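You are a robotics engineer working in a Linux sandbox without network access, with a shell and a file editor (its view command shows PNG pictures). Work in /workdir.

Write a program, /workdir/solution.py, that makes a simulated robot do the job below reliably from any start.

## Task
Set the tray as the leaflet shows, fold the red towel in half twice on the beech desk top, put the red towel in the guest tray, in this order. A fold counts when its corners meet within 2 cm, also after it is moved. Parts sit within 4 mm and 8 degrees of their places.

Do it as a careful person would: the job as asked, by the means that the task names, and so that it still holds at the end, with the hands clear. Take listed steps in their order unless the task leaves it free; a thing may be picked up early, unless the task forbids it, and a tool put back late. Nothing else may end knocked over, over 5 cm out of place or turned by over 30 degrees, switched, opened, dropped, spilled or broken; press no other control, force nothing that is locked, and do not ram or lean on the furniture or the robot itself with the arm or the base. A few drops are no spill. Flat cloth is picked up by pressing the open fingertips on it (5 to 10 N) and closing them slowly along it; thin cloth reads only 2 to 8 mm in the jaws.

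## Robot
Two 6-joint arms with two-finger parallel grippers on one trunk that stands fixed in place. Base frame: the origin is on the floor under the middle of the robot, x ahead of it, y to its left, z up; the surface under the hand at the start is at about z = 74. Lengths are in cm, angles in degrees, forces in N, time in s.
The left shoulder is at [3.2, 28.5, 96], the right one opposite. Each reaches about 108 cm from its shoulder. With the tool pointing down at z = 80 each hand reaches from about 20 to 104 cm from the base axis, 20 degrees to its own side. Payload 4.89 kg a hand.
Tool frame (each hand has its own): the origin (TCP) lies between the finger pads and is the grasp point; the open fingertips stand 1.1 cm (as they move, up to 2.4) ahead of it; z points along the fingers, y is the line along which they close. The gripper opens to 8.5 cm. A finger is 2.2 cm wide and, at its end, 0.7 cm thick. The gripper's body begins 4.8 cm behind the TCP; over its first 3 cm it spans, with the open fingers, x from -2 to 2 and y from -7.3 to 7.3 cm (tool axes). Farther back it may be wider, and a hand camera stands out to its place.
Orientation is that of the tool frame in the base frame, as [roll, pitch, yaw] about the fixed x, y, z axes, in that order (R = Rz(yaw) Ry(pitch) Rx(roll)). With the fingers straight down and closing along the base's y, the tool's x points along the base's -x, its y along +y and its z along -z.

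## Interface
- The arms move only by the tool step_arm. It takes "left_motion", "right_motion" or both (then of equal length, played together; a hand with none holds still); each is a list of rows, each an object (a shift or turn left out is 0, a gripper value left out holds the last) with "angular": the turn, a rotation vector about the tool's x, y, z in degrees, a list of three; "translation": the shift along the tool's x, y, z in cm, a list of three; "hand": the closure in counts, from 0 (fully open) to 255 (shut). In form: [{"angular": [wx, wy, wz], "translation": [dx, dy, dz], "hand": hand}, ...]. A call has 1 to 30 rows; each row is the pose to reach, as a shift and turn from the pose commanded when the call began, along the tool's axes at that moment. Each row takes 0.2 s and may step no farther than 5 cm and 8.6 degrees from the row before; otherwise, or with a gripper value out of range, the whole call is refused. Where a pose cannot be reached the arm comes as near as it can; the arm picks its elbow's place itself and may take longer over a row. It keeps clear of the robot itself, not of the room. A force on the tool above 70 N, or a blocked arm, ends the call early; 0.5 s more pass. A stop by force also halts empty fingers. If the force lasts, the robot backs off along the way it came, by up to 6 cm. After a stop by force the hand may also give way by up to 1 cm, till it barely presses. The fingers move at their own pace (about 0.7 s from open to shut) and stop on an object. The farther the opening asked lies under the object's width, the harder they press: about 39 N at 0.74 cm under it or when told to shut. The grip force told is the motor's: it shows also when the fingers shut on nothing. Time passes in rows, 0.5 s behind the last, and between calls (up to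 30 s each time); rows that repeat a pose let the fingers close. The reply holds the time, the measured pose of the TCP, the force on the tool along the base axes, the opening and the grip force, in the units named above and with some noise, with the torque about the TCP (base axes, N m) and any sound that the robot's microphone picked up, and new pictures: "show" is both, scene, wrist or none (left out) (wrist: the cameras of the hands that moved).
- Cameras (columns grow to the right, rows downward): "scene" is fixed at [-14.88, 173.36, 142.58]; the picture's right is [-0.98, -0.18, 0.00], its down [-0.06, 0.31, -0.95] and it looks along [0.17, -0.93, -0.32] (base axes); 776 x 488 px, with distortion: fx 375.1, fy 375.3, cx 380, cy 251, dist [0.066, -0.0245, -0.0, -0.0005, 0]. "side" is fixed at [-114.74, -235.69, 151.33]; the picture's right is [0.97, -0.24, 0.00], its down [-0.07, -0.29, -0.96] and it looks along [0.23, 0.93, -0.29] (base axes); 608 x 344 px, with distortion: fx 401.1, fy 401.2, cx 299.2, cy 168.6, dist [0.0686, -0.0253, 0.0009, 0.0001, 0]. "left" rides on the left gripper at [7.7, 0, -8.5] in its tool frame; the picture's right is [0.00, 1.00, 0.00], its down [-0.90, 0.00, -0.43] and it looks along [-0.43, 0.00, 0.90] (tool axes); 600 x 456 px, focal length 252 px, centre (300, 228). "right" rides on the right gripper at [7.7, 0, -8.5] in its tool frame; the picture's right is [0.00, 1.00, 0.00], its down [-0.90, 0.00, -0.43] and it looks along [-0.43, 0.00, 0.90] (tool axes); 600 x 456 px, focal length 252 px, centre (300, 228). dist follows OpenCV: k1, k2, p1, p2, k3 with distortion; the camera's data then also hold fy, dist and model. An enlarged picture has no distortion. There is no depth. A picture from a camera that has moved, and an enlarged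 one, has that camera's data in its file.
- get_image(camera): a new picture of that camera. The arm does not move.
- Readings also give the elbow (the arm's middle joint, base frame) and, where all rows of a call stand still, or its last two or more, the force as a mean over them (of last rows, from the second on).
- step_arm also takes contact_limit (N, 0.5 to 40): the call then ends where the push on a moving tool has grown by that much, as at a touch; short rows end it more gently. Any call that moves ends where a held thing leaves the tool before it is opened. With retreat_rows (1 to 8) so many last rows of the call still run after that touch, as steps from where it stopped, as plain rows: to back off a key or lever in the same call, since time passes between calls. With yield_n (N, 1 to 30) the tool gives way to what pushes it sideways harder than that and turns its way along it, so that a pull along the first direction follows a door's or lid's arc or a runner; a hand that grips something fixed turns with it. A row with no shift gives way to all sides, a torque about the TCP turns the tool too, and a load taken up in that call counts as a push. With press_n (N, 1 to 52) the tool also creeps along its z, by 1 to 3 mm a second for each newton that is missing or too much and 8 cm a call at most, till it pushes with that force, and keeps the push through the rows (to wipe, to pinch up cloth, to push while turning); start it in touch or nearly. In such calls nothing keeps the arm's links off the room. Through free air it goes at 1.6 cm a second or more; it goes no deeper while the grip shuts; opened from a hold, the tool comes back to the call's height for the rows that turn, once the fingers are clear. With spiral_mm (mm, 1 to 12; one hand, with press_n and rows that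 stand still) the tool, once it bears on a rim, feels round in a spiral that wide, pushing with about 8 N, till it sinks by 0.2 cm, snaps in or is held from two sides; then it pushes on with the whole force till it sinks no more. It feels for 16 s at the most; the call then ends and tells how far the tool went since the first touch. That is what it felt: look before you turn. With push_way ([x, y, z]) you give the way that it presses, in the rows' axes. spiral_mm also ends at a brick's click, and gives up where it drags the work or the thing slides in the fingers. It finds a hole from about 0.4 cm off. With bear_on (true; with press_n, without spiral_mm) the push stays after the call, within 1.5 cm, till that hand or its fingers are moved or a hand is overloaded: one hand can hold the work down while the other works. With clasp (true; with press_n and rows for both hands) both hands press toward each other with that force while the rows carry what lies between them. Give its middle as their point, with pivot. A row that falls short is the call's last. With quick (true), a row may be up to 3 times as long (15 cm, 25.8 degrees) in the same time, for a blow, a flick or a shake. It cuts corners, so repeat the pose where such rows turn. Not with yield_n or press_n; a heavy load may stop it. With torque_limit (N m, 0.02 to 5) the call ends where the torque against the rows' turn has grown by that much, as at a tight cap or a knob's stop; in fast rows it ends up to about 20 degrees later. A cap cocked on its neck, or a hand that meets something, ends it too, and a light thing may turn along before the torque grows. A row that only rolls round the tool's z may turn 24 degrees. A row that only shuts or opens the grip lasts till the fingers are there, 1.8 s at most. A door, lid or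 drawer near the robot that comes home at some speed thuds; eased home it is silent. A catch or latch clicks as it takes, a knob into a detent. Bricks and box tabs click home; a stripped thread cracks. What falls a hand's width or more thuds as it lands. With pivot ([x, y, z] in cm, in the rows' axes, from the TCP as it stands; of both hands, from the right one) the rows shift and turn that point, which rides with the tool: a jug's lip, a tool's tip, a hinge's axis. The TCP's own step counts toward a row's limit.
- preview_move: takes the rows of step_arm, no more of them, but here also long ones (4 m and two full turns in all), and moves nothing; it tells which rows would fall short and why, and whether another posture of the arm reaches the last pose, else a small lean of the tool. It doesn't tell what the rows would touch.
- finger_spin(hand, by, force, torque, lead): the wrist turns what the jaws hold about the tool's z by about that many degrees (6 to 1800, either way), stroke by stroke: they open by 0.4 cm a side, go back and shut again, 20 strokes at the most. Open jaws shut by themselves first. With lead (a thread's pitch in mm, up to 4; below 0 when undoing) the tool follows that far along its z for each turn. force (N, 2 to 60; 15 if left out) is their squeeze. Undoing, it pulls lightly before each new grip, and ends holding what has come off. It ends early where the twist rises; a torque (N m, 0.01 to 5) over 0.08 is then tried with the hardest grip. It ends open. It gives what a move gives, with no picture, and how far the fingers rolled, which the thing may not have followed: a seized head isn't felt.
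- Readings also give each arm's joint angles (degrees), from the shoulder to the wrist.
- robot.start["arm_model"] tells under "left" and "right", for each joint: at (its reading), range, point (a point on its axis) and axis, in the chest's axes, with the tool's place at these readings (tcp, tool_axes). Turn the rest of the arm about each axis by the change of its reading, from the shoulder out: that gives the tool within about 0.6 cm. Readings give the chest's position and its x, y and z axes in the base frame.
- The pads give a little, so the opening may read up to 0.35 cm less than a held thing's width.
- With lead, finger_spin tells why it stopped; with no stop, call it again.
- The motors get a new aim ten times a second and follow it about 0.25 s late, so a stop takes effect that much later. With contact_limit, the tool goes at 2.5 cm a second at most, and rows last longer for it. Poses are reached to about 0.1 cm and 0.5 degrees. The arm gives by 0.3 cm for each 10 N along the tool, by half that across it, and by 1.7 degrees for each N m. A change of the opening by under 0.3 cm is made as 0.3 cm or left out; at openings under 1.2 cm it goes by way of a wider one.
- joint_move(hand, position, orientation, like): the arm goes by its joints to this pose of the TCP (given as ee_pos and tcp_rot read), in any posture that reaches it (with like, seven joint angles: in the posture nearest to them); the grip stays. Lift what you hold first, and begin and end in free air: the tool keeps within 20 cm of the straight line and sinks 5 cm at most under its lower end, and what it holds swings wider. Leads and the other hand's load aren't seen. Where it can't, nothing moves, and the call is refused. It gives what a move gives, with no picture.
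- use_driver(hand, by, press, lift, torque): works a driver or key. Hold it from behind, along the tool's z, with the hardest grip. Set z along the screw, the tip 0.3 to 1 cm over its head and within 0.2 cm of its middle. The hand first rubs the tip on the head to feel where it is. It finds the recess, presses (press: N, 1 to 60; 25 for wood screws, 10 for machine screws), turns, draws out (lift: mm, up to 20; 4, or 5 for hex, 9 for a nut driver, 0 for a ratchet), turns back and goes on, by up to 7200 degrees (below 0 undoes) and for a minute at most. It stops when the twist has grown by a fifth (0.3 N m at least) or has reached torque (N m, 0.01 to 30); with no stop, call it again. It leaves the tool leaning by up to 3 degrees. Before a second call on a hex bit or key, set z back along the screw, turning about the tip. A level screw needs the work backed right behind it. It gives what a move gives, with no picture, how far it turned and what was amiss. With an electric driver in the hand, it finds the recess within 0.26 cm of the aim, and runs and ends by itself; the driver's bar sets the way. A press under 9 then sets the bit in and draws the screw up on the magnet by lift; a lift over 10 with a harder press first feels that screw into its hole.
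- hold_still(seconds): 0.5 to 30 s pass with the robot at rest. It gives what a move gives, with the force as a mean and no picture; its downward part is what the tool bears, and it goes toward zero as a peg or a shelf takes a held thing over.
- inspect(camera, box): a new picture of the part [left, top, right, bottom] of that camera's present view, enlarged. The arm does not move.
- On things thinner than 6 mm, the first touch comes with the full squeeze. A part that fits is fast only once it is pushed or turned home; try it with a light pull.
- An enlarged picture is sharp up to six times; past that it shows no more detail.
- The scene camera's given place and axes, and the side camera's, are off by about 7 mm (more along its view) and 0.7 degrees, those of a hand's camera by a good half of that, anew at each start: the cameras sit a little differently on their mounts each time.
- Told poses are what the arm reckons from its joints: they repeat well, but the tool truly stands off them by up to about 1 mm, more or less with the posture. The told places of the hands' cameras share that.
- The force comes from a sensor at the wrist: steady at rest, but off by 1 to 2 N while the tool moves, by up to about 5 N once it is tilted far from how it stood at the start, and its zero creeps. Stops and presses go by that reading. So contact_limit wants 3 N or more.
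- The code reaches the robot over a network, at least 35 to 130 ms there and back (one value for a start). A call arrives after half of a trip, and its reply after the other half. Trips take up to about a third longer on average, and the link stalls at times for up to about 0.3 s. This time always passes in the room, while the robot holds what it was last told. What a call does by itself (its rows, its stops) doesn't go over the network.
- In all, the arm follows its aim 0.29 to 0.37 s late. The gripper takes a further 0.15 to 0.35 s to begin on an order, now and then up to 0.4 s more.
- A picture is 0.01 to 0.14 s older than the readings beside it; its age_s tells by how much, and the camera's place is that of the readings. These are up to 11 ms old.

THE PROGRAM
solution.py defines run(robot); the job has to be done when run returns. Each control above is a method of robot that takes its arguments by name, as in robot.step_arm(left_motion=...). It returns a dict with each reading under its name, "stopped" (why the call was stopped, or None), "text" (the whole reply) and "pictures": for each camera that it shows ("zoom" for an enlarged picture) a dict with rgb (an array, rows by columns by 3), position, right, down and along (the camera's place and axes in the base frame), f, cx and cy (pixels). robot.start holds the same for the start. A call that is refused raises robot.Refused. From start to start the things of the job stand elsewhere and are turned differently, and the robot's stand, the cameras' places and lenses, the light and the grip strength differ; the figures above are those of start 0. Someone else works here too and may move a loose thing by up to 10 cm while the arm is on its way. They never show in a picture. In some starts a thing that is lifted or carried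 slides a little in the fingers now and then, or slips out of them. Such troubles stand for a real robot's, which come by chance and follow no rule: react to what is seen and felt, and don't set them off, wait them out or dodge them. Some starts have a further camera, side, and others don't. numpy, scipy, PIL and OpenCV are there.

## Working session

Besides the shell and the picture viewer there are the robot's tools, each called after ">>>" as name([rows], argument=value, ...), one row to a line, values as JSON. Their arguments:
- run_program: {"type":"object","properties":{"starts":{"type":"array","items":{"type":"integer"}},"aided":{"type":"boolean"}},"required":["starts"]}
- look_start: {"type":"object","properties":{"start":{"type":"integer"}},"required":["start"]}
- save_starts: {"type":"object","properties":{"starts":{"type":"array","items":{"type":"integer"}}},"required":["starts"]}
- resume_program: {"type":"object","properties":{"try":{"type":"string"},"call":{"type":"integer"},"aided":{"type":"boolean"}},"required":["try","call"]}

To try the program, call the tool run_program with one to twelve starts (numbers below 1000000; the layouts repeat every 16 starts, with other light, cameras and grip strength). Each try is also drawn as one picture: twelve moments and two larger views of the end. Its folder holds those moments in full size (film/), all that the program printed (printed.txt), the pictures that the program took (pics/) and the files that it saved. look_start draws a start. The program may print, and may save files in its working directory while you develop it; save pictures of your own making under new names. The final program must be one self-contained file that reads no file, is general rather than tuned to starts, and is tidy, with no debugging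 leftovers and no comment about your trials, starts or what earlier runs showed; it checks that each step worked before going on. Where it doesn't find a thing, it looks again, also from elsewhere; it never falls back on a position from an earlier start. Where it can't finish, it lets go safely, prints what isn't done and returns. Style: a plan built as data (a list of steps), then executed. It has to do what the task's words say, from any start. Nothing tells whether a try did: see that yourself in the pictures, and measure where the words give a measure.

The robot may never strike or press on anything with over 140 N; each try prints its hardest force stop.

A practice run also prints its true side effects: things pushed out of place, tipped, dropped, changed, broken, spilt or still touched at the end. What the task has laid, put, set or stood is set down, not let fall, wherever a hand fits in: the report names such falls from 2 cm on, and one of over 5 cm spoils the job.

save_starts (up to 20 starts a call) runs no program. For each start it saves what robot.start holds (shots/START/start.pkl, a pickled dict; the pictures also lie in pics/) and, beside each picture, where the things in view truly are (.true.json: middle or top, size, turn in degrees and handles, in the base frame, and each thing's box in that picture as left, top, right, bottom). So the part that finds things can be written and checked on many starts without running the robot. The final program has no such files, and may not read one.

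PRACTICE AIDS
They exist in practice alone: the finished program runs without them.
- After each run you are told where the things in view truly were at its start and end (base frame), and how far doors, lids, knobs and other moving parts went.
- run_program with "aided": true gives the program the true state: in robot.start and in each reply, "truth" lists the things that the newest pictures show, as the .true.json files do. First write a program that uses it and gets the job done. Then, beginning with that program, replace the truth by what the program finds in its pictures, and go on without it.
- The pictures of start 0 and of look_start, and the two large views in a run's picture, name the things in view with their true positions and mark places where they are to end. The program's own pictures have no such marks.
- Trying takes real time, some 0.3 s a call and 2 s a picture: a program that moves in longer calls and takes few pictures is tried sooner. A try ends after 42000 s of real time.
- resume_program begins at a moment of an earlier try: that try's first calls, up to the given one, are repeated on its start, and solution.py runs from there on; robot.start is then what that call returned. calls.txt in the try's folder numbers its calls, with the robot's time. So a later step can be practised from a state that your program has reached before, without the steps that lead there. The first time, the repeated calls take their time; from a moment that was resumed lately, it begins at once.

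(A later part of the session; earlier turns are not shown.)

```bash
cd /workdir; cat src/g_towel.py src/h_plan.py
```

```text
# ---------------------------------------------------------------- handling the towel

PINCH_FORCE = 7.0
UPRIGHT = np.zeros(2)
ROLL = {"left": -90.0, "right": 90.0}
SPLAYED = {hand: heading(18.0 * SIDE[hand]) for hand in HANDS}  # the ways in which both hands can point level
OVERHANG = 2.6
LEAST_READING = {1: 0.06, 2: 0.18, 4: 0.35}  # of the jaws' opening, shut on so many layers


def other_hand(hand):
    return HANDS[1 - HANDS.index(hand)]


def work_centre(bench):
    """The middle of the free desk top beside the tray."""
    return np.array([bench.front + 17.0, max(bench.places[BIG_RING][1] + 41.0, 6.0)])


def fingertips(bench, hand):
    pose = bench.arms.pose(hand)
    return (pose[:3] + tip_length(0.0) * axes_of(pose)[:, 2])[:2]


def hand_at(bench, hand, xy, height, yaw):
    return bench.arms.reaching(hand, xy, bench.desk + height, yaw)


def hands_at(bench, grips, height, opening=0.0):
    """Poses for grips {hand: (place, yaw, lean)}.  A hand that stands close behind the other leans back from it."""
    poses, far = {}, None
    for hand in sorted(grips, key=lambda hand: -grips[hand][0][0]):
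        xy, yaw, lean = grips[hand]
        if far:
            way = grips[far][0] - xy
            needed = poses[far][4:] @ unit(way) + 15.0 - 1.5 * (np.linalg.norm(way) - 15.0)
            lean = lean + max(needed, 0.0) * ramp(unit(way)[0], 0.0, 0.5) * unit(way)
        poses[hand], far = bench.arms.reaching(hand, xy, bench.desk + height, yaw, opening, lean), hand
    return poses


def along_path(stations):
    return {hand: [poses[hand] for poses in stations] for hand in stations[0]}


def see_towel(bench, hand, xy, height=0.3):
    """Look down on the towel with one hand, the other out of the way; if need be from other places."""
    for hand, place in ((hand, xy), ("left", (75.0, 32.0)), ("right", (75.0, -32.0)), ("left", (64.0, 0.0))):
        for _ in range(2):
            above, other = bench.within_reach(hand, pose_at(place, bench.desk + 38.0)), other_hand(hand)
            bench.go_both({hand: [bench.raised(hand, 14.0), above], other: [bench.raised(other, 14.0), bench.parked(other)]},
                          opening=OPEN, show="wrist")
            bench.cloth = Cloth(bench, bench.shown(hand), height)
            snapshot(bench, hand, bench.cloth)
            if bench.cloth.is_whole():
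                return bench.cloth
            if bench.cloth.share < 0.02:
                break
            place = bench.cloth.points.mean(axis=0)
    raise Trouble("the towel is not to be seen")


def holds_cloth(bench, hand, layers=1):
    return LEAST_READING[layers] < bench.arms.opening(hand) < 1.8


def check_pinch(bench, hands):
    for hand in hands:
        if not holds_cloth(bench, hand):
            raise Trouble(f"the towel is not in the {hand} hand")


def bear(bench, hands, force, **options):
    """Press the fingertips down till they bear with about this force."""
    for _ in range(4):
        bench.arms.rest(hands, 4, press_n=force, **options)
        if min(bench.arms.force(hand)[2] for hand in hands) > 0.6 * force:
            return
    raise Trouble("the fingers do not bear on the towel")


def touch(bench, grips, opening, force=PINCH_FORCE, **options):
    """Press the open fingertips on the cloth, if it still lies as last seen.  Grips are {hand: (place, yaw, lean)}."""
    bench.go_both(along_path([hands_at(bench, grips, height, opening) for height in (12.0, 0.9)]), opening=opening, show="wrist")
    for hand, (xy, _, _) in grips.items():
        close = Cloth(bench, bench.shown(hand))
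        changed = (close.mask != bench.cloth.mask)[close.seen & bench.cloth.seen & within(xy, 10.0)]
        note('   touch', hand, np.round(xy, 1), 'changed %.2f' % np.mean(changed))
        if changed.sum() > 0.35 * len(changed):
            raise Trouble("the towel has been moved")
    bear(bench, list(grips), force, **options)


def pinch(bench, grips, opening):
    """Gather the cloth between the fingertips into a ridge, and raise it a little."""
    arms, hands = bench.arms, list(grips)
    touch(bench, grips, opening)
    if arms.grip(hands, *np.linspace(opening, 1.3, int(opening))[1:], 0.0, press_n=PINCH_FORCE):
        arms.grip(hands, 1.3, 0.0, press_n=PINCH_FORCE)
    carry(bench, {hand: [shifted(arms.pose(hand), z=3.0)] for hand in hands}, step=2.0)
    note('   pinched', [bench.arms.opening(hand) for hand in hands])


def corner_grip(corner, depth, yaw_near=0.0):
    """The grip across a corner, with the yaw nearest to the one given."""
    return corner.tip + depth * corner.inward, yaw_near + wrap(bearing(corner.inward) - yaw_near, 180.0), UPRIGHT


def carry(bench, paths, step=2.5):
    bench.go_both(paths, step=step, show="wrist")
    check_pinch(bench, paths)


def lift(bench, hands, height=9.0):
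    """Raise the open hands.  The robot may stop once for each, where the cloth comes off its fingertips."""
    paths = {hand: [bench.within_reach(hand, shifted(bench.arms.pose(hand), z=height))] for hand in hands}
    if all(bench.arms.move(paths, step=3.0) for _ in hands):
        bench.go_both(paths, step=3.0)


def let_go(bench, hands, opening=4.5):
    bench.arms.grip(hands, opening / 2, opening)
    lift(bench, hands)


def lay_on_desk(bench, hand):
    """Bring the towel that hangs from this hand over the free desk top, and lay it down there."""
    arms, centre = bench.arms, work_centre(bench)
    yaw = np.clip(arms.pose(hand)[3], -90.0, 90.0)
    way = ((centre, 40.0), (centre + 10.0 * SIDE[hand] * LEFT, 2.5))
    arms.move({hand: [bench.raised(hand, 30.0)] + [hand_at(bench, hand, xy, height, yaw) for xy, height in way]}, step=3.0)
    let_go(bench, [hand])


def level(bench, xy, height, way, lean=75.0, roll=90.0):
    """A pose with the fingers pointing nearly level along this way, one above the other."""
    return tip_pose(xy, bench.desk + height, 0.0, bearing(way) + roll, lean * way)


def opened(pose, opening):
    """The pose at which the lower fingertip stands where it does with the jaws shut at the pose given."""
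    _, jaws, along = axes_of(pose).T
    shift = (tip_length(0.0) - tip_length(opening)) * along + np.sign(jaws[2]) * jaws * opening / 2
    return shifted(pose, shift[:2], shift[2])


def pitched(bench, hand, xy, height, way, pitch, toward):
    """The pose of a hand that pointed level along a way, once the direction "toward" has dipped by this angle."""
    axes = swing(-pitch * toward) @ axes_of(level(bench, xy, 0.0, way, 90.0, ROLL[hand]))
    return pose_of(np.append(xy, bench.desk + height) - tip_length(0.0) * axes[:, 2], axes, ROLL[hand])


def clamp(bench, places, layers):
    """Take the layers that jut out over the desk's edge flat between the jaws.  Places are {hand: (place, way)}.  Returns where.

    The lower finger rises along the arc that lifts their drooping edge, and only then slides in under them.
    """
    arms = bench.arms

    def before_edge(xy, way, distance):
        return xy + way * (bench.front - distance - FINGER_WIDTH / 2 * abs(way[1]) - xy[0]) / way[0]

    def poses(distance, height, opening, lean=73.0):
        return {hand: opened(level(bench, before_edge(xy, way, distance), height, way, lean, ROLL[hand]), opening)
                for hand, (xy, way) in places.items()}

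    bench.go_both(along_path([poses(7.0, 15.0, 5.5, 50.0), poses(4.2, -2.1, 5.5)]), opening=5.5)
    bench.go_both(along_path([poses(0.45, -2.1, 5.5)]), step=2.0, show="wrist")
    bench.go_both(along_path([poses(distance, height, 5.5) for distance, height in ((0.5, -1.5), (1.0, -0.8), (1.25, 0.1))]), step=0.45, show="wrist")
    slot = 1.6 if layers == 1 else 5.5  # a single layer would rear up before a finger that is pushed under it
    arms.grip_moving(poses(1.25, 0.0, slot), 5.5, slot, show="wrist")
    bench.go_both(along_path([poses(0.5, 0.0, slot)]), step=0.45, show="wrist")
    arms.grip_moving(poses(0.5, -0.1, 1.3), slot, 1.3)
    arms.grip(list(places), 1.3, 0.0, show="wrist")
    note('   clamped', [arms.opening(hand) for hand in places])
    if max(np.linalg.norm(arms.force(hand)) for hand in places) > 12.0:
        raise Trouble("the jaws have caught the desk")
    if not all(holds_cloth(bench, hand, layers) for hand in places):
        raise Trouble("the jaws did not close on all layers of the towel")
    return {hand: before_edge(*place, 0.5) for hand, place in places.items()}


def unclamp(bench, hands):
    """Open the jaws upward and draw the lower fingers level out from under the cloth."""
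    poses = {hand: opened(bench.arms.pose(hand), 3.5) for hand in hands}
    bench.arms.grip_moving(poses, 0.9, 3.5, show="wrist")
    back = {hand: -unit(axes_of(pose)[:2, 2]) for hand, pose in poses.items()}
    bench.go_both({hand: [shifted(poses[hand], out * back[hand], z) for out, z in ((2.8, 0.0), (4.5, 2.5), (6.0, 11.0))] for hand in hands},
                  step=1.5, show="wrist")


class Line:
    """The towel hanging between both hands, as from a clothes line."""

    def __init__(self, bench, leans=None):
        left, right = (fingertips(bench, hand) for hand in HANDS)
        self.bench, self.leans = bench, leans or dict.fromkeys(HANDS, UPRIGHT)
        self.middle, self.width, self.angle = (left + right) / 2, gap(left, right), 90.0 + wrap(bearing(left - right) - 90.0)
        self.twists = {hand: bench.arms.pose(hand)[3] - self.angle for hand in HANDS}
        self.height = 3.0

    def _poses(self, middle, height, angle):
        half = heading(angle) * self.width / 2
        return hands_at(self.bench, {hand: (middle + SIDE[hand] * half, angle + self.twists[hand], self.leans[hand]) for hand in HANDS}, height)

    def go(self, *way, angle=90.0):
        """Carry it through these places (its middle, its height), turned so that it runs at this angle toward the left hand."""
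        states = [np.array([*self.middle, self.height, self.angle])]
        for middle, height in way:
            count = int(abs(angle - states[-1][3]) / 15.0) + 1
            states += list(np.linspace(states[-1], [*middle, height, angle], count + 1)[1:])
        carry(self.bench, along_path([self._poses(state[:2], *state[2:]) for state in states[1:]]))
        (self.middle, self.height), self.angle = way[-1], angle

    def stretch(self, most):
        """Draw the hands apart till the cloth pulls, and keep a width that just holds it straight."""
        arms, more = self.bench.arms, heading(self.angle) * (most - self.width) / 2
        arms.move({hand: [shifted(arms.pose(hand), SIDE[hand] * more)] for hand in HANDS}, step=0.5, contact_limit=3.0)
        check_pinch(self.bench, HANDS)
        self.width = gap(*(fingertips(self.bench, hand) for hand in HANDS)) - 0.7
        note('   stretched to %.1f' % (self.width + 0.7))


# ---------------------------------------------------------------- spreading the towel

FLAT = np.array([TOWEL_SHORT, TOWEL_LONG])
CORNER_DEPTH = 2.6


def pick_corner(bench, hand):
    """The most pointed corner that has room for the hand and lies within its reach."""
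    cloth = bench.cloth
    free = bare_wood([cloth.view], bench.desk) | ~cloth.seen | ndimage.binary_dilation(cloth.mask, disc(1.5))
    things = GRID[~ndimage.binary_closing(free, disc(1.0), border_value=1) & (GRID[..., 0] > bench.front + 3.0)]
    middle = cloth.points.mean(axis=0)

    def cost(corner):
        xy, yaw, _ = corner_grip(corner, 3.0)
        room = np.linalg.norm(things - xy, axis=1).min(initial=10.0)
        reach = min(bench.arms.spare_reach(hand, tip_pose(xy, bench.desk, 0.0, yaw)), xy[0] - bench.front - 1.0)
        evenness = cloth.weave(xy, 5.0)[1]
        tried = bench.pinched is not None and gap(corner.tip, bench.pinched) < 8.0
        return corner.angle + 120.0 * tried - 3.0 * gap(corner.tip, middle) - 80.0 * evenness - 12.0 * room - 15.0 * min(reach, 2.0)

    farthest = cloth.points[np.argmax(np.linalg.norm(cloth.points - middle, axis=1))]
    return min(cloth.corners() or [cloth.corner_at(farthest)], key=cost)


def shake_out(bench):
    """Lift the towel by the uppermost layer in its middle, so that its folds fall open, and lay it on the free desk top."""
    depth = ndimage.distance_transform_edt(bench.cloth.mask & (GRID[..., 0] > bench.front)) * CELL
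    depth -= 0.1 * np.linalg.norm(GRID - bench.cloth.points.mean(axis=0), axis=-1)
    xy = GRID[np.unravel_index(np.argmax(depth), depth.shape)]
    hand = "right" if xy[1] < work_centre(bench)[1] - 14.0 else "left"
    bench.go(other_hand(hand), bench.parked(other_hand(hand)))
    pinch(bench, {hand: (xy, 0.0, UPRIGHT)}, 5.0)
    lay_on_desk(bench, hand)


def trail(bench):
    """Lift the towel by a corner with the left hand and draw it out lengthwise on the desk."""
    (x, y), corner = work_centre(bench), pick_corner(bench, "left")
    grip = corner_grip(corner, 2.8)
    pinch(bench, {"left": grip}, 4.8)
    yaw = -90.0 if heading(grip[1]) @ corner.inward > 0 else 90.0
    way = (((x - 2.0, y + 6.0), 45.0), ((x - 2.0, y - 24.0), 45.0), ((x - 1.0, y - 14.0), 39.0), ((x, y + 26.0), 2.5))
    carry(bench, {"left": [hand_at(bench, "left", bench.cloth.points.mean(axis=0), 26.0, grip[1])]
                  + [hand_at(bench, "left", place, height, yaw) for place, height in way]}, step=3.3)


def lay_diagonal(bench):
    """Take the far end of the trailed towel too, and lay it down creased along its diagonal."""
    x, y = work_centre(bench)
    cloth = bench.cloth = Cloth(bench, bench.view_from("right", (x, y - 8.0), 36.0))
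    snapshot(bench, "right", cloth)
    lengths = np.linalg.norm(cloth.points - fingertips(bench, "left"), axis=1)
    if lengths.max(initial=0.0) < 24.0:
        raise Trouble("the towel is still bunched up")
    pinch(bench, {"right": corner_grip(cloth.corner_at(cloth.points[np.argmax(lengths)], 6.0), 3.0, 90.0)}, 6.0)
    line = Line(bench)
    line.width, line.twists = line.width - 1.0, {"left": bench.arms.pose("left")[3] - 90.0, "right": 0.0}
    line.go(((x, y), 12.0), ((x - 4.0, y), 27.0))
    line.stretch(44.0)
    comb(line, 5.0, 27.0, 1.2)
    bench.pinched = fingertips(bench, "left")
    let_go(bench, HANDS)


def comb(line, lower, reach, height):
    """Lay the hanging towel down away from the robot.  Its tail is drawn over the desk's edge, which leaves it flat."""
    (_, y), front = work_centre(line.bench), line.bench.front
    line.go(((front - 5.0, y), 28.0))
    line.go(((front - 3.0, y), 22.5 - lower), ((front + 12.0, y), 10.0 - lower / 2), ((front + reach, y), height))


def lay_flat(bench, corners):
    """Lift a long edge by its left and right corner till the towel hangs open, and lay it down with that edge leading."""
    (left, right), (x, y) = corners, work_centre(bench)
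    normal = across(left.tip - right.tip)
    outward = np.sign(normal[0] * (normal @ (left.tip - bench.cloth.points.mean(axis=0))))
    yaws = {hand: 45.0 * SIDE[hand] * outward for hand in HANDS}
    pinch(bench, {hand: corner_grip(corner, CORNER_DEPTH, 0.8 * yaws[hand]) for hand, corner in zip(HANDS, corners)}, 2 * CORNER_DEPTH)
< truncated lines 305-377 >
... with one finger, as with a spatula, which turns back a flap that lies on it."""
    hand = "left" if corner.tip[1] > bench.cloth.box.centre[1] else "right"
    roll, other = wrap(bearing(-corner.inward) + 90.0, 180.0) - bearing(-corner.inward), other_hand(hand)
    for lean in np.arange(42.0, 0.0, -4.0):
        above, *way = (opened(level(bench, corner.tip + depth * corner.inward, height, -corner.inward, lean, roll), 4.0)
                       for depth, height in ((7.5, 9.0), (7.0, 0.85), (0.0, 0.85), (-0.5, 3.0)))
        if bench.arms.spare_reach(hand, above) > 1.5:
            break
    bench.go_both({hand: [bench.raised(hand, 14.0), above], other: [bench.raised(other, 14.0), bench.parked(other)]}, opening=4.0)
    bench.arms.move({hand: way}, step=1.2, show="wrist")
    lift(bench, [hand])


def flaps(bench, which=CORNERS):
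    """The corners that are turned in.  Small flaps that outlast several turns of the towel are left."""
    return bench.cloth.turned_corners(0.7 if bench.turns < 3 else 1.3, which)


def open_flaps(bench, which=CORNERS):
    corners = flaps(bench, which)
    for corner in corners:
        sweep(bench, corner)
    if corners:
        see_towel(bench, "left", bench.cloth.box.centre, 0.2)


def lies_flat(bench):
    note('   flat? share %.2f' % bench.cloth.share, bench.cloth.box.size.round(1))
    return lies_open(bench) and np.abs(bench.cloth.box.size - FLAT).max() < 1.5 and not flaps(bench)


def smooth_towel(bench):
    """Turn the towel over, and brush its corners open, till none is turned in any more."""
    open_flaps(bench, CORNERS[:2])
    for _ in range(4):
        turn_over(bench)
        bench.turns += 1
        if lies_open(bench):
            open_flaps(bench)
        if lies_flat(bench) or not lies_open(bench):
            return


# ---------------------------------------------------------------- folding the towel

HALVED = np.array([13.6, TOWEL_LONG])
QUARTERED = np.array([13.6, 19.6])
COMPARTMENT = np.array([24.4, 19.8])
JUT = 2.15  # how far the folded towel's open edge is to jut out over the desk's edge
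INSET = 1.6  # how far inside a corner the jaws take that edge


def jutting_corner(bench, cloth, hand, flipped=False):
    """Where the uppermost corner on this hand's side would lie if it did not droop.  The stripes behind it tell."""
    stripe, ahead = -bench.stripe if flipped else bench.stripe, GRID[..., 0] - bench.front
    edge = SIDE[hand] * cloth.span(SIDE[hand] * LEFT, AHEAD, bench.front, bench.front + 3.0)[1]
    region = (np.abs(GRID[..., 1] - edge) < 4.5) & (ahead > 0.0) & (ahead < 8.5)
    middle = cloth.stripe_near(bench.front - JUT - 0.9 + TOWEL_SHORT / 2 + stripe, AHEAD, region) - stripe
    return np.array([middle - TOWEL_SHORT / 2, edge])


def fold_once(bench):
    """Take the near corners in the jaws, let the far edge swing under and out over the desk's edge, and lay them on its corners."""
    middle = bench.cloth.box.centre @ bench.cloth.box.axes[0]
    bench.stripe = bench.cloth.stripe_near(middle, bench.cloth.box.axes[0], bench.cloth.mask) - middle
    jut_edge(bench)
    cloth = see_towel(bench, "left", work_centre(bench) - 6.0 * AHEAD, 0.2)
    corners = {hand: jutting_corner(bench, cloth, hand) for hand in HANDS}
    note('   corners', [corners[hand].round(2) for hand in HANDS], 'stripe %.2f' % bench.stripe)
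    grips = clamp(bench, {hand: (corners[hand] - 1.9 * SIDE[hand] * LEFT, SPLAYED[hand]) for hand in HANDS}, 1)
    half = gap(*corners.values()) / 2
    ends = {hand: np.array([bench.front - JUT, max(work_centre(bench)[1], 10.5) + SIDE[hand] * half]) for hand in HANDS}

    def station(out, height, pitch, slope):
        """The corners so far out from where they are to lie and so high, the cloth leaving them at this slope under the way ahead."""
        poses = {}
        for hand, far in zip(HANDS, np.broadcast_to(out, 2)):
            depth, aside = grips[hand] - corners[hand]
            xy = ends[hand] + (far + depth * heading(slope)[0], aside)
            poses[hand] = pitched(bench, hand, xy, height - depth * heading(slope)[1], SPLAYED[hand], pitch, AHEAD)
        return poses

    def go(*stations, step=2.5):
        carry(bench, along_path([station(*state) for state in stations]), step=step)

    carry(bench, {hand: [pitched(bench, hand, grips[hand] + out * AHEAD, height, SPLAYED[hand], pitch, AHEAD)
                         for out, height, pitch in ((1.5, 5.0, 25.0), (6.0, 15.0, 50.0))] for hand in HANDS})
    drawn, missing = np.full(2, TOWEL_SHORT), np.full(2, 0.8)
    for _ in range(6):
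        if missing.max() > 0.6:
            drawn = np.full(2, drawn.min() - missing.max())
            go((8.0, 30.5, 80.0, 90.0), (-2.5, 30.5, 80.0, 90.0))
            go((0.0, 24.5, 80.0, 90.0), (16.0, 11.5, 80.0, 143.0), (drawn, 1.5, 90.0, 180.0))
        else:
            drawn = drawn - np.minimum(missing, 0.0)
            go((22.5, 7.5, 88.0, 135.0), (drawn, 1.5, 90.0, 180.0))
        go((22.5, 7.5, 88.0, 135.0), (13.5, 11.0, 80.0, 90.0))
        tails = {hand: jutting_corner(bench, Cloth(bench, bench.shown(hand), 0.2), hand, flipped=True) for hand in HANDS}
        missing = np.array([tails[hand][0] - ends[hand][0] for hand in HANDS])
        note('   tails', drawn.round(1), [(tails[hand] - ends[hand]).round(2) for hand in HANDS])
        if np.abs(missing).max() <= 0.6:
            break
    else:
        raise Trouble("the lower corners do not come to lie at the desk's edge")
    aside = np.mean([tails[hand][1] - ends[hand][1] for hand in HANDS])
    ends = {hand: np.array([tails[hand][0], ends[hand][1] + aside]) for hand in HANDS}
    go((12.0, 13.0, 78.0, 85.0), (5.0, 8.3, 60.0, 45.0), (1.5, 2.6, 45.0, 0.0), (0.0, 1.1, 45.0, 0.0), step=1.5)
    unclamp(bench, HANDS)
    see_towel(bench, "left", (ends["left"] + ends["right"]) / 2 + 8.0 * AHEAD, 0.4)


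def lies_folded(cloth, size, slack):
    """Whether an even layer lies uppermost, and the outline is this large along each of its edges."""
    sizes = np.array([[np.ptp(cloth.beside(axis, side)) for axis in (0, 1)] for side in (1.0, -1.0)])
    note('   folded? share %.3f' % cloth.share, cloth.box.centre.round(1), cloth.box.size.round(1), round(cloth.box.skew, 1), sizes.T.ravel().round(1), 'even %.2f' % cloth.weave(cloth.box.centre, 25.0)[1])
    return np.abs(sizes - size).max() < slack and cloth.weave(cloth.box.centre, 25.0)[1] > 0.54


def is_halved(bench):
    return lies_folded(bench.cloth, HALVED, 1.2)


def scoop(bench, edge):
    """Gather the halved towel's left edge in the left hand.  Its outer finger runs on the desk, so that it takes both layers."""
    arms = bench.arms
    for lean in (3.0, 4.5, 6.0):
        touch(bench, {"left": (edge - 1.3 * LEFT, 0.0, -lean * LEFT)}, 4.0)
        arms.grip_moving({"left": shifted(arms.pose("left"), -1.35 * LEFT)}, 4.0, 1.3, press_n=PINCH_FORCE)
        arms.grip(["left"], 1.3, 0.0, press_n=PINCH_FORCE)
        note('   scooped', arms.opening("left"))
        if holds_cloth(bench, "left", 4):
            return
        arms.grip_moving({"left": shifted(arms.pose("left"), 1.35 * LEFT)}, 0.9, 4.0, press_n=PINCH_FORCE)
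        lift(bench, ["left"], 4.0)
    raise Trouble("the left hand does not get both layers")


def fold_twice(bench):
    """Turn the left half over onto the right: its corners in the right hand's jaws, the end of its crease in the left hand's."""
    arms, cloth = bench.arms, bench.cloth
    left, right = (jutting_corner(bench, cloth, hand) for hand in HANDS)
    note('   corners', [left.round(2), right.round(2)])
    far_left, far_right = (np.array([cloth.beside(0, SIDE[hand], 2.0, 6.0)[1] - 1.4, cloth.beside(1, 1.0, 1.5, 4.5)[int(hand == "left")]]) @ cloth.box.axes
                           for hand in HANDS)
    start = clamp(bench, {"right": (left - INSET * LEFT, AHEAD)}, 2)["right"]
    end = right + (start - left) * (1.0, -1.0) + (0.2, 0.25)
    scoop(bench, far_left)
    far_start, far_end = fingertips(bench, "left"), far_right + (0.6, 4.5)

    def arc(share):
        over, up, low = (1 - np.cos(np.pi * share)) / 2, np.sin(np.pi * share), 0.3 + 1.1 * share
        return {"right": level(bench, start + over * (end - start), low + 12.5 * up, AHEAD, 75.0 - 20.0 * share, 90.0 - 180.0 * share),
                "left": arms.reaching("left", far_start + over * (far_end - far_start), bench.desk + low + 10.5 * up, 0.0, lean=-8.0 * share * AHEAD)}

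    for shares in np.split(np.linspace(0.125, 1.0, 8), 2):
        carry(bench, along_path([arc(share) for share in shares]))
    arms.grip_moving({"left": shifted(arms.pose("left"), -1.5 * LEFT, 0.3)}, 0.9, 3.0)
    bench.go("left", *(bench.within_reach("left", shifted(arms.pose("left"), -1.5 * LEFT, z)) for z in (2.5, 6.0)), step=1.5, show="wrist")
    unclamp(bench, ["right"])
    see_towel(bench, "right", right + (7.0, 8.0), 0.8)


def is_quartered(bench):
    return lies_folded(bench.cloth, QUARTERED, 1.3)


# ---------------------------------------------------------------- laying the towel in the tray

SLANT = 20.0  # how far the jaws point to the left as they take the stacked corners


def compartment(bench, view, guess):
    """The middle of the tray's dark towel compartment in a view, and how well its outline fits there."""
    grid = plane(WORK_X, WORK_Y, bench.desk + 1.8)
    dark = np.where(view.sees(grid), 1.0 - sample(view.colour("wood"), view.project(grid)), 0.5).astype(np.float32)
    x, y = np.meshgrid(np.arange(-60, 61) * CELL, np.arange(-60, 61) * CELL, indexing="ij")
    outside = np.maximum(-x - 12.85, np.abs(y) - 10.5)
    kernel = np.where((np.abs(outside) < 1.3) & (x < 10.0), -np.sign(outside), 0.0)
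    score = cv2.filter2D(dark, -1, (kernel / np.sum(kernel > 0)).astype(np.float32)) * within(guess, 12.0)
    return GRID[np.unravel_index(np.argmax(score), score.shape)], score.max()


def see_tray(bench):
    """The middle of the towel compartment, as the last view of the towel shows it, or else a view from above it."""
    guess = bench.rings() - 18.1 * AHEAD
    centre, score = compartment(bench, bench.cloth.view, guess)
    note('   tray', centre, 'guess', guess.round(1), 'score %.2f' % score)
    if score < 0.5:
        centre, score = compartment(bench, bench.view_from("right", guess, 38.0), guess)
    if score < 0.5:
        raise Trouble("the tray is not to be seen")
    for shape in RINGS + PARTS:
        bench.places[shape] = bench.places[shape] + np.append(centre - guess, 0.0)
    return centre


def stow_towel(bench):
    """Take all four corners in the jaws, so that they stay together, and lay the towel down lengthwise in the tray."""
    box, tray = bench.cloth.box, see_tray(bench)
    stack = np.array([bench.front - 0.9, bench.cloth.near_corners()[1][1] + 1.8])
    start = clamp(bench, {"right": (stack, heading(box.skew + SLANT))}, 4)["right"]
    lever = box.axes @ (box.corner((1.0, -1.0), QUARTERED * (0.5, 0.5)) - start)
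    end = tray + across(lever) + (0.4, -1.2)
    hang = unit(lever) @ (lever + QUARTERED / 2) + 0.5

    def pose(xy, out, height, pitch, turn):
        toward = heading(bearing(lever) + turn)
        return bench.within_reach("right", pitched(bench, "right", xy + out * toward, height, heading(SLANT + turn), pitch, toward))

    rise = ((1.5, 5.0, 25.0), (6.0, 13.0, 45.0), (9.0, hang + 3.0, 70.0))
    descent = ((hang - 1.0, hang + 0.5, 70.0), (hang - 7.5, hang - 5.0, 64.0), (8.0, 10.5, 56.0), (3.0, 5.0, 50.0), (0.0, 2.1, 50.0))
    carry(bench, {"right": [pose(start, *state, box.skew) for state in rise] + [pose(end, hang - 1.0, hang + 3.5, 70.0, -87.0)]})
    carry(bench, {"right": [pose(end, *state, -87.0) for state in descent]}, step=2.0)
    unclamp(bench, ["right"])
    see_towel(bench, "right", tray, 1.3)


def is_stowed(bench):
    reach = np.abs(bench.cloth.points - see_tray(bench)).max(axis=0)
    note('   stowed?', reach)
    return lies_folded(bench.cloth, QUARTERED[::-1] + (0.3, 1.0), 1.2) and np.all(reach < COMPARTMENT / 2 + 0.8)


# ---------------------------------------------------------------- the plan

@dataclass(frozen=True)
class Step:
    """One step of the job.  A step on the towel has a test that tells from the last look at it whether its result holds."""

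    name: str
    action: Callable
    holds: Optional[Callable] = None


LEAFLET = (Seat(CUP, BIG_RING, 0.0), Seat(STRAINER, CUP, 3.2), Seat(LID, STRAINER, 4.3), Seat(POT, SMALL_RING, 0.0, -45.0))

PLAN = [
    Step("find the tea things", survey),
    *(Step(f"set the {seat.part.name} in the {seat.base.name}", partial(set_part, seat=seat)) for seat in LEAFLET),
    Step("spread the towel out", spread_towel, lies_open),
    Step("smooth its corners", smooth_towel, lies_flat),
    Step("fold it in half", fold_once, is_halved),
    Step("fold it in half again", fold_twice, is_quartered),
    Step("lay it in the tray", stow_towel, is_stowed),
]
SETBACKS = 8


def free_hands(bench):
    """Set down what the hands hold, and take them clear."""
    arms = bench.arms
    if arms.holds_part("right"):
        let_down(bench)
    aloft = [hand for hand in HANDS if holds_cloth(bench, hand) and arms.pose(hand)[2] > bench.desk + 7.0][:1]
    for hand in reversed(HANDS):
        if hand not in aloft:
            arms.grip([hand], max(arms.opening(hand), 5.0))
            along = axes_of(arms.pose(hand))[:, 2]
            back = bench.within_reach(hand, shifted(arms.pose(hand), -5.0 * along[:2], -5.0 * along[2]))
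            high = bench.within_reach(hand, shifted(back, z=max(bench.desk + 18.0 - back[2], 0.0)))
            arms.move({hand: [back, high, bench.parked(hand)]}, step=3.5)
    for hand in aloft:
        lay_on_desk(bench, hand)


def step_to_repeat(bench, index, afresh):
    """After a setback: the last step up to this one that can start from the towel as it now lies, or else its first."""
    if PLAN[index - 1].holds and PLAN[index].holds:
        see_towel(bench, "right", bench.cloth.box.centre, 0.5)
        while PLAN[index - 1].holds and (afresh or not PLAN[index - 1].holds(bench)):
            index -= 1
    return index


def run(robot):
    bench, index, setbacks, shaken = Bench(robot), 0, [], False
    while index < len(PLAN) and len(setbacks) <= SETBACKS:
        try:
            if shaken:
                free_hands(bench)
                index, shaken = step_to_repeat(bench, index, setbacks.count(index) % 2 == 0), False
            step = PLAN[index]
            note('STEP', step.name)
            step.action(bench)
            if step.holds and not step.holds(bench):
                raise Trouble("the towel does not lie as it should")
            dump(bench)
            index += 1
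        except (Trouble, robot.Refused) as trouble:
            print(f"setback in '{PLAN[index].name}': {trouble}")
            note('SETBACK', trouble)
            setbacks, shaken = setbacks + [index], True
    if index < len(PLAN):
        print("not done:", "; ".join(step.name for step in PLAN[index:]))
        free_hands(bench)
```

```bash
cd /workdir; sed -n 300,382p src/g_towel.py; cat src/f_cloth.py
```

```text
    (left, right), (x, y) = corners, work_centre(bench)
    normal = across(left.tip - right.tip)
    outward = np.sign(normal[0] * (normal @ (left.tip - bench.cloth.points.mean(axis=0))))
    yaws = {hand: 45.0 * SIDE[hand] * outward for hand in HANDS}
    pinch(bench, {hand: corner_grip(corner, CORNER_DEPTH, 0.8 * yaws[hand]) for hand, corner in zip(HANDS, corners)}, 2 * CORNER_DEPTH)
    line = Line(bench)
    line.width, line.twists = min(line.width, 31.0), {hand: yaws[hand] - 90.0 for hand in HANDS}
    line.go(((x, y), 14.0), ((x - 8.0 * outward, y), 28.0))
    line.stretch(38.0)
    comb(line, 0.0, 27.0, 1.0)
    let_go(bench, HANDS, 2 * CORNER_DEPTH)


def lies_open(bench):
    """Whether the towel lies spread out with a straight long edge toward the robot."""
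    cloth = bench.cloth
    if cloth.share < 0.62:
        return False
    left, right = cloth.near_corners()
    middle, along = (left + right) / 2, unit(left - right)
    bow = cloth.span(-across(along), along, middle @ along - 6.0, middle @ along + 6.0)[0] + middle @ across(along)
    ahead, aside = middle - (bench.front, work_centre(bench)[1])
    note('   open? share %.2f' % cloth.share, left.round(1), right.round(1), 'length %.1f bow %.1f' % (gap(left, right), bow), round(cloth.box.skew, 1))
    return (abs(gap(left, right) - TOWEL_LONG) < 2.5 and abs(bow) < 3.0 and abs(bearing(along) - 90.0) < 15.0
            and abs(cloth.box.skew) < 15.0 and -3.0 < ahead < 14.0 and abs(aside) < 12.0)


def spread_towel(bench):
    """Open the towel out, each time from the edge that lies best.  A towel that was handled before is shaken out first."""
    lays, muddled = 0, bench.cloth is not None
    see_towel(bench, "left", bench.cloth.box.centre if muddled else work_centre(bench) + 18.0 * LEFT)
    for _ in range(8):
        if muddled or bench.cloth.box.centre[1] < work_centre(bench)[1] - 18.0:
            shake_out(bench)
            lays, muddled = 0, False
        elif lies_open(bench):
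            return
        elif lays < 2 and bench.cloth.free_edge():
            lay_flat(bench, bench.cloth.free_edge())
            lays += 1
        else:
            trail(bench)
            lay_diagonal(bench)
            lays = 0
        see_towel(bench, "left", work_centre(bench), 0.2)


def jut_edge(bench):
    """Press on the towel behind its near corners and push these out over the desk's edge.  Returns where they are then."""
    corners = dict(zip(HANDS, bench.cloth.near_corners()))
    edge = corners["left"] - corners["right"]
    yaw, half = bearing(edge) - 90.0, np.linalg.norm(edge) / 2 + 0.1
    ends = {hand: np.array([bench.front - OVERHANG, work_centre(bench)[1] + SIDE[hand] * half]) for hand in HANDS}
    inset = {hand: np.array([4.7, -3.4 * SIDE[hand]]) for hand in HANDS}
    touch(bench, {hand: (turned(corners[hand] + inset[hand], corners[hand], yaw), yaw, UPRIGHT) for hand in HANDS}, 4.0)
    bench.go_both({hand: [pose_at(ends[hand] + inset[hand], bench.arms.pose(hand)[2])] for hand in HANDS}, step=1.0, press_n=6.0, show="wrist")
    lift(bench, HANDS)
    return ends


def turn_over(bench):
    """Take the near corners flat in the jaws, which leaves no crease in them, and lay the towel down by them."""
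    arms, ways = bench.arms, {hand: heading(18.0 * SIDE[hand]) for hand in HANDS}
    grips = clamp(bench, {hand: (corner - 1.6 * SIDE[hand] * LEFT, ways[hand]) for hand, corner in jut_edge(bench).items()}, 1)
    rise = ((1.5, 5.0, 25.0), (6.0, 15.0, 50.0), (8.0, 28.0, 80.0))
    carry(bench, {hand: [pitched(bench, hand, grips[hand] + out * AHEAD, height, ways[hand], pitch, AHEAD) for out, height, pitch in rise]
                  for hand in HANDS})
    line = Line(bench, {hand: arms.pose(hand)[4:] for hand in HANDS})
    line.height, line.width = 28.0, line.width - 0.5
    line.stretch(line.width + 5.0)
    comb(line, 0.0, 27.5, 0.4)
    arms.grip_moving({hand: shifted(arms.pose(hand), 1.25 * AHEAD, 0.2) for hand in HANDS}, 0.9, 2.5, show="wrist")
    bench.go_both({hand: [bench.within_reach(hand, shifted(arms.pose(hand), 2.2 * AHEAD, z)) for z in (0.0, 8.0)] for hand in HANDS}, step=1.5, show="wrist")
    see_towel(bench, "left", work_centre(bench), 0.2)


def sweep(bench, corner):
    """Skim outward over a corner with one finger, as with a spatula, which turns back a flap that lies on it."""
    hand = "left" if corner.tip[1] > bench.cloth.box.centre[1] else "right"
    roll, other = wrap(bearing(-corner.inward) + 90.0, 180.0) - bearing(-corner.inward), other_hand(hand)
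    for lean in np.arange(42.0, 0.0, -4.0):
        above, *way = (opened(level(bench, corner.tip + depth * corner.inward, height, -corner.inward, lean, roll), 4.0)
                       for depth, height in ((7.5, 9.0), (7.0, 0.85), (0.0, 0.85), (-0.5, 3.0)))


# ---------------------------------------------------------------- seeing the towel

TOWEL_LONG, TOWEL_SHORT = 39.3, 27.5
CHECK = 4.42  # from one stripe of the towel to the next
AHEAD, LEFT = np.array([1.0, 0.0]), np.array([0.0, 1.0])
CORNERS = np.array([[-1.0, 1.0], [-1.0, -1.0], [1.0, -1.0], [1.0, 1.0]])  # the near ones first


def disc(radius):
    ticks = np.arange(-round(radius / CELL), round(radius / CELL) + 1) * CELL
    return np.hypot(*np.meshgrid(ticks, ticks)) <= radius + 0.05


def within(xy, radius):
    return np.linalg.norm(GRID - xy[:2], axis=-1) < radius


@dataclass
class Corner:
    """A point of the silhouette that juts out, the way into the cloth from it, and its angle."""

    tip: np.ndarray
    inward: np.ndarray
    angle: float


@dataclass
class Box:
    """The rectangle that the silhouette fills best."""

    centre: np.ndarray
    axes: np.ndarray  # the directions of its sides: away from the robot, and to the left
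    size: np.ndarray

    @property
    def skew(self):
        return bearing(self.axes[0])

    def corner(self, signs, inset=0.0):
        return self.centre + (np.asarray(signs) * (self.size / 2 - inset)) @ self.axes


class Cloth:
    """The towel's silhouette and check pattern on the work area, as one view shows them."""

    def __init__(self, bench, view, height=0.3, region=True):
        grid = plane(WORK_X, WORK_Y, bench.desk + height)
        pixels, rings = view.project(grid), bench.rings()
        crockery = (GRID[..., 0] > rings[0] - 4.5) & (GRID[..., 1] < rings[1] + 11.0)
        self.view, self.seen = view, view.sees(grid) & region
        red = ndimage.binary_opening(self.seen & ~crockery & (sample(view.colour("towel"), pixels) > 0.5), disc(0.4))
        bright = sample(view.tone[..., 0], pixels)
        pale = (sample(view.colour("pale"), pixels) > 0.5) & (bright > np.sum(bright[red]) / max(red.sum(), 1) - 0.5)
        cloth = red | pale & self.seen & ndimage.binary_dilation(red, disc(1.0)) & (GRID[..., 0] > bench.front)
        patches, _ = ndimage.label(ndimage.binary_fill_holes(ndimage.binary_closing(cloth, disc(0.75))))
        self.mask = patches == 1 + np.argmax(np.bincount(patches.ravel(), minlength=2)[1:])
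        self.points = GRID[self.mask]
        self.share = len(self.points) * CELL ** 2 / (TOWEL_LONG * TOWEL_SHORT)
        self.pattern = sample(view.chroma()[..., 0], pixels)

    def is_whole(self):
        return self.share > 0.08 and self.seen[ndimage.binary_dilation(self.mask, iterations=2)].all()

    def corner_at(self, tip, radius=5.0):
        near = self.mask & within(tip, radius)
        return Corner(tip, unit(GRID[near].mean(axis=0) - tip), 360.0 * near.sum() / disc(radius).sum())

    def corners(self, radius=3.5):
        kernel = disc(radius).astype(np.float32)
        cover = cv2.filter2D(self.mask.astype(np.float32), -1, kernel / kernel.sum())
        cover[~self.mask] = 1.0
        tips = (cover == ndimage.minimum_filter(cover, size=int(6.0 / CELL))) & (cover < 0.42)
        return [self.corner_at(tip) for tip in GRID[tips]]

    def weave(self, xy, radius):
        """The direction of the uppermost stripes around a point, up to a quarter turn, and how evenly they run (0 to 1)."""
        slope = ndimage.sobel(self.pattern, 0) + 1j * ndimage.sobel(self.pattern, 1)
        slope = slope[ndimage.binary_erosion(self.mask, iterations=2) & within(xy, radius)]
        power = np.abs(slope) ** 2 + 1e-6
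        mean = np.sum(slope ** 4 / power) / (power.sum() + 1e-6)
        return np.angle(mean, deg=True) / 4, abs(mean)

    def span(self, along, aside, low, high):
        """Where the cloth begins and ends along a direction, over a band of places across it."""
        position, offset = self.points @ along, self.points @ aside
        lines = [position[np.abs(offset - middle) < 0.3] for middle in np.arange(low, high, 0.25)]
        ends = [(line.min(), line.max()) for line in lines if len(line)]
        if not ends:
            raise Trouble("the towel is out of shape")
        return np.median(ends, axis=0)

    @cached_property
    def box(self):
        angle, _ = self.weave(self.points.mean(axis=0), 25.0)
        axes = np.array([heading(angle), heading(angle + 90.0)])
        spans = np.array([self.span(along, aside, *np.percentile(self.points @ aside, (10, 90)))
                          for along, aside in (axes, axes[::-1])])
        return Box(spans.mean(axis=1) @ axes, axes, spans[:, 1] - spans[:, 0])

    def beside(self, axis, side, low=1.0, high=4.0):
        """Where the cloth begins and ends along one axis of its box, in a band inside one of the box's edges."""
        along, aside = self.box.axes[axis], side * self.box.axes[1 - axis]
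        edge = self.box.centre @ aside + self.box.size[1 - axis] / 2
        return self.span(along, aside, edge - high, edge - low)

    def near_corners(self):
        """The left and the right end of the edge that is nearest to the robot."""
        tips = [self.points[np.argmax(self.points @ (-1.0, SIDE[hand]))] for hand in HANDS]
        away, corners = -across(unit(tips[0] - tips[1])), []
        for hand, tip in zip(HANDS, tips):
            outward = SIDE[hand] * across(away)
            near = self.span(away, outward, tip @ outward - 3.0, tip @ outward - 0.5)[0]
            corners.append(near * away + self.span(outward, away, near + 0.5, near + 3.0)[1] * outward)
        return corners

    def turned_corners(self, slack, which=CORNERS):
        """The corners of the spread towel that are turned in: where each ought to lie, and the way into the cloth from there."""
        corners = []
        for signs in which:
            edges = np.array([self.beside(axis, signs[1 - axis], 3.5, 7.0)[int(signs[axis] > 0)] for axis in (0, 1)])
            tip, outward = edges @ self.box.axes, unit(signs @ self.box.axes)
            note('      corner', signs, '%.2f' % (tip @ outward - np.max(self.points @ outward)))
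            if tip @ outward - np.max(self.points @ outward) > slack:
                corners.append(Corner(tip, -outward, 90.0))
        return corners

    def stripe_near(self, position, along, region):
        """Where the stripe nearest to this position along a direction runs, judged from a region of the cloth."""
        region = region & ndimage.binary_erosion(self.mask & self.seen, iterations=2)
        if region.sum() * CELL ** 2 < 10.0:
            raise Trouble("the towel's stripes are not to be seen")
        phase = 2 * np.pi * (GRID[region] @ along - position) / CHECK
        waves = np.column_stack([wave(order * phase) for order in (1, 2, 0) for wave in (np.cos, np.sin)])
        return position + CHECK * bearing(-np.linalg.lstsq(waves, self.pattern[region], rcond=None)[0]) / 360.0

    def stripes_along(self, start, end):
        """How plainly unbroken stripes run beside this line, as they do beside an edge that lies uppermost."""
        along = unit(end - start)
        inward = across(along) * np.sign((self.points.mean(axis=0) - start) @ across(along))
        way, depth = (GRID - start) @ along, (GRID - start) @ inward
        band = ndimage.binary_erosion(self.mask, iterations=2) & (way > 2.0) & (way < gap(start, end) - 9.0) & (np.abs(depth - 3.5) < 3.5)
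        if band.sum() * CELL ** 2 < 60.0:
            return 0.0
        values = (self.pattern[band] - self.pattern[band].mean()) / self.pattern[band].std()
        return max(abs(np.mean(values * np.exp(2j * np.pi * (depth + slope * way)[band] / period)))
                   for period in np.arange(3.6, 4.9, 0.2) for slope in np.linspace(-0.08, 0.08, 9))

    def neatness(self, corner):
        return self.weave(corner.tip + 3.5 * corner.inward, 3.5)[1]

    def free_edge(self):
        """The left and the right corner of a long edge that lies uppermost across the desk, or None."""
        choices = []
        for first, second in itertools.permutations(self.corners(), 2):
            length = gap(first.tip, second.tip)
            if 32.0 < length < 42.0 and abs(first.tip[1] - second.tip[1]) > 0.6 * length and self.neatness(first) > 0.38:
                stripes = self.stripes_along(first.tip, second.tip)
                score = stripes + 0.5 * (self.neatness(first) + self.neatness(second)) - 0.015 * abs(length - TOWEL_LONG)
                score += 0.15 * (self.share > 0.75 and first.tip[0] > self.box.centre[0])
                if stripes > 0.27:
                    choices.append((score - 0.004 * max(second.angle - 100.0, 0.0), first, second))
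        if choices:
            return sorted(max(choices, key=lambda choice: choice[0])[1:], key=lambda corner: -corner.tip[1])
```

```bash
cd /workdir; python dev/q3.py 059; cat dev/e_all.py; cat build.py
```

```text
124 grip -2.0 -2.5 F1 drag(-0.1,-0.7) t-b L(+0.5,+0.2) R(+0.1,+0.3) [13.5 12.7 40. 39.3].63 sc0.36 | F2 2.1 (+0.1,+0.2)(+0.6,-1.1)(+0.2,-0.9) [14.1 13.5 19.5 19.4].65 | END 1.2 (+0.2,-0.7)(-0.6,-1.0)(-0.4,-1.0) [20.2 19.4 14.8 15.7].62
125 grip -2.2 -2.5 F1 drag(-0.7,-1.2) t-b L(+0.6,-0.3) R(+0.5,+0.3) [12.8 12. 39.5 39.2].62 SETBACK(fold it in half: the towel does not lie as it should)
   grip -2.2 -2.5 F1 drag(+0.0,-0.5) t-b L(+0.1,-0.3) R(-0.1,-0.3) [13.1 13. 39.8 39.3].62 sc0.52 | F2 1.4 (-0.0,-0.3)(-0.2,+0.1)(-0.2,-0.6) [14.1 13.3 18.3 19.].62 SETBACK(fold it in half agai: the towel does not lie as it should) SETBACK(spread the towel out: the towel does not lie as it should)
126 grip -2.5 -1.2 F1 drag(-0.5,-0.5) t-b L(+0.3,-0.5) R(+1.2,+0.2) [13.5 13.2 40.1 39.5].63 sc0.64 | F2 2.0 (+1.0,-0.3)(+0.4,-0.6)(+0.2,-0.8) [14. 13.7 19.5 19.6].63 | END 1.2 (-0.6,-1.0)(-0.6,-0.7)(-0.6,-0.4) [20.2 20.1 14.6 15.4].58
127 grip -2.6 -2.4 F1 drag(-0.1,-0.3) t-b L(-0.1,-0.5) R(-0.2,-0.1) [13.5 13. 39.5 39.2].62 sc0.47 | F2 2.2 (-0.2,-0.3)(-0.0,-0.3)(-0.0,-0.7) [13.6 13.2 19.1 19.2].64 | END 1.0 (-0.2,-0.2)(-0.2,-0.8)(-0.3,-0.8) [20. 19.7 14. 14.9].62 SETBACK(lay it in the tray: the towel does not lie as it should)
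   grip -2.4 -1.6 F1 drag(-0.6,-2.8) t-b L(+0.0,-0.5) R(+3.3,-0.8) [12.5 11. 39. 39.5].64 SETBACK(fold it in half: the towel does not lie as it should) SETBACK(spread the towel out: the hands were stopped: stopped in row 3)
128 grip -1.9 -2.0 F1 drag(-0.7,-0.5) t-b L(+0.6,-0.2) R(+0.2,+0.4) [13.5 13.1 39.7 39.2].63 sc0.41 | F2 2.0 (+0.2,+0.4)(+0.5,-0.5)(-0.0,-0.5) [14. 13.5 19.5 19.8].64 | END 0.7 (+0.3,-0.3)(-0.1,-0.6)(-0.1,-0.5) [20.3 20. 14.5 15.2].60 SETBACK(lay it in the tray: the towel does not lie as it should)
   grip -2.1 -2.1 F1 drag(-0.5,-0.5) t-b L(+0.4,-0.3) R(+0.1,+0.1) [13. 13. 39.6 39.4].64 sc0.44 | F2 2.4 (-0.0,-0.2)(+0.3,-0.1)(+0.4,-0.6) [14. 13.3 18.9 19.6].62 | END 1.0 (-0.2,-0.3)(-0.3,-0.7)(-0.2,-0.7) [20.2 19.8 14.5 15.3].59
129 grip -2.5 -2.6 F1 drag(-0.3,-0.4) t-b L(-0.0,-0.4) R(-0.1,+0.3) [13.3 13.3 39.5 39.5].63 sc0.24 sc0.43 | F2 2.0 (-0.0,+0.2)(-0.2,+0.4)(+0.0,+0.0) [13.5 13.3 19.1 19.1].65 | END 0.9 (+0.1,-0.2)(+0.1,-0.3)(+0.1,-0.5) [19.8 19.8 14.2 14.5].61
130 grip -2.6 -2.6 F1 drag(-0.7,-0.2) t-b L(-0.1,-0.1) R(-0.6,+0.5) [13.3 13.2 40. 39.1].62 sc0.45 | F2 2.3 (-0.4,+0.2)(-0.6,-0.3)(-0.8,-0.5) [13.8 13.7 19.3 19.4].63 | END 1.2 (+0.0,+0.3)(-0.4,+0.7)(-0.3,+0.8) [20.1 19.6 14.6 15.3].61 SETBACK(lay it in the tray: the towel does not lie as it should)
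   grip -1.8 -2.4 F1 drag(+0.0,-0.3) t-b L(+0.3,-0.5) R(+0.1,+0.0) [13.3 13. 39.8 39.3].61 sc0.61 | F2 1.5 (+0.2,+0.0)(+0.3,+0.6)(-0.3,-0.1) [13.9 13.5 19.2 19.2].64 | END 1.0 (-0.2,-0.2)(+0.3,-0.7)(+0.3,-0.1) [20. 19.8 14.5 15.].59
131 grip -2.1 -2.3 F1 drag(-0.3,-0.5) t-b L(+0.3,-0.1) R(+0.4,+0.6) [13. 12.7 39.5 39.5].65 sc0.47 | F2 2.2 (+0.3,+0.4)(+0.5,+0.3)(+0.2,+0.1) [14.2 13.5 19.2 18.9].63 | END 1.1 (+0.4,-0.7)(+0.2,-0.9)(+0.4,-0.8) [19.6 19.1 14.6 15.6].60
132 grip -2.5 -2.5 F1 drag(-0.5,-0.6) t-b L(+0.4,+0.2) R(+0.3,+0.2) [12.8 12.5 39.5 39.].63 sc0.36 | F2 2.3 (+0.1,+0.2)(+0.5,+0.2)(+0.3,+0.1) [13.8 13.3 19. 19.].63 | END 1.2 (+0.0,-0.1)(-0.1,-0.5)(+0.3,-0.5) [19.9 19. 14.6 14.2].60
133 grip -2.3 -2.2 F1 drag(-0.5,-0.6) t-b L(+0.4,-0.4) R(-0.2,-0.1) [13.2 13.1 39.8 39.].64 sc0.86 | F2 1.9 (-0.1,-0.2)(-0.1,-0.4)(-0.2,-0.7) [14. 13.7 19.3 19.6].64 | END 0.9 (-0.1,-0.3)(-0.1,-0.6)(+0.0,-0.4) [20.2 20. 14.5 15.1].61
134 SETBACK(spread the towel out: the towel is not in the left hand) grip -2.6 -2.8 F1 drag(-0.6,-0.3) t-b L(+0.2,-0.1) R(-0.2,+0.3) [12.9 13.2 39.7 39.3].65 sc0.32 sc0.45 | F2 2.5 (-0.0,+0.2)(-0.1,-1.0)(-0.2,-1.2) [14. 13.9 19.3 19.5].57 | END 1.2 (+0.3,-0.1)(-0.8,+0.1)(-0.5,+0.0) [20.3 19.9 14.3 14.5].57
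135 grip -1.9 -2.5 F1 drag(-0.1,-0.3) t-b L(+0.5,-0.1) R(+0.1,+0.1) [13.2 13.5 39.8 39.5].61 sc0.64 | F2 1.7 (+0.1,+0.0)(+0.9,-0.4)(+0.6,-0.9) [14. 13.7 19.3 19.7].64 | END 1.6 (+0.0,-0.2)(-0.6,-1.3)(-0.8,-1.1) [19.3 19.5 14.4 15.6].61
F2 median Rt,Lt,Lb - Rb [+0.0 +0.1 +0.3 -0.3 -0.0 -0.6] sd [+0.3 +0.2 +0.4 +0.5 +0.3 +0.4]
END median Rt,Lt,Lb - Rb [+0.0 -0.2 -0.2 -0.7 -0.2 -0.5] sd [+0.3 +0.3 +0.3 +0.5 +0.4 +0.5]
drag [-2.8 -0.7 -0.5 -0.1 +0.0]
SETBACKS=5
_run=run
_spread=spread_towel
class Enough(Exception): pass
def spread_once(bench):
    bench.nspread=getattr(bench,'nspread',0)+1
    if bench.nspread>4: raise Enough()
    _spread(bench)
PLAN=[Step(s.name,spread_once,s.holds) if s.action is _spread else s for s in PLAN]
def scene_zoom(bench,xyz,half=22.0):
    try:
        p=Spy.me.start['pictures']['scene']; A=np.array([p['right'],p['down'],p['along']]); l=A@(np.array(xyz)-p['position'])
        c=np.array([p['cx'],p['cy']])+p['f']*l[:2]/l[2]; h=np.array([1.4,1.0])*half*p['f']/l[2]
        bench.robot.inspect(camera='scene',box=[int(x) for x in (*(c-h),*(c+h))])
    except Exception as e: note('zoom',repr(e))
_carry=carry
def carry(bench,paths,**k):
    _carry(bench,paths,**k)
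    if False:
        p=bench.arms.pose('right'); scene_zoom(bench,(p[0],p[1],(p[2]+bench.desk)/2),max(16.0,(p[2]-bench.desk)/2+8))
_turn=turn_over
def turn_over(bench):
    bench.nturn=getattr(bench,'nturn',0)+1
    if bench.nturn>8: raise Enough()
    _turn(bench)
def run(robot):
    try: _run(Spy(robot))
    except Enough: print('stopped instead of spreading again')
def variant(n,k=0):
    v=(int(abs(Spy.me.start['left_ee_pos'][0]*100+Spy.me.start['right_ee_pos'][1]*100))//(7**k))%n
    note('   variant',k,v); return v
def forced(test,k,v):
    def holds(bench):
        ok=test(bench)
        if ok and not getattr(bench,'forced',0) and variant(k,1)==v: bench.forced=1; note('   FORCED'); return False
        return ok
    return holds
PLAN=[Step(s.name,s.action,forced(s.holds,5,0)) if s.holds is is_quartered else Step(s.name,s.action,forced(s.holds,5,1)) if s.holds is is_halved else s for s in PLAN]
"""usage: build.py [experiment file]: joins src/*.py (plus dev/debug.py and the experiment) into solution.py; without one, the dev hooks are stripped"""
import sys,glob,re
code=''.join(open(f).read() for f in sorted(glob.glob('/workdir/src/*.py')))
open('/workdir/dev/lib.py','w').write(code)
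if len(sys.argv)>1:
    code+='\n\n'+open('/workdir/dev/debug.py').read()+'\n\n'+open('/workdir/dev/common.py').read()+'\n\n'+open(sys.argv[1]).read()
else:
    code=re.sub(r'(?m)^ *(note|snapshot|dump)\(.*\)\n','',code).replace(', show="wrist" )',')')
    assert not re.search(r'\b(note|snapshot|dump|variant)\(',code)
compile(code,'solution.py','exec')
open('/workdir/solution.py','w').write(code)
```

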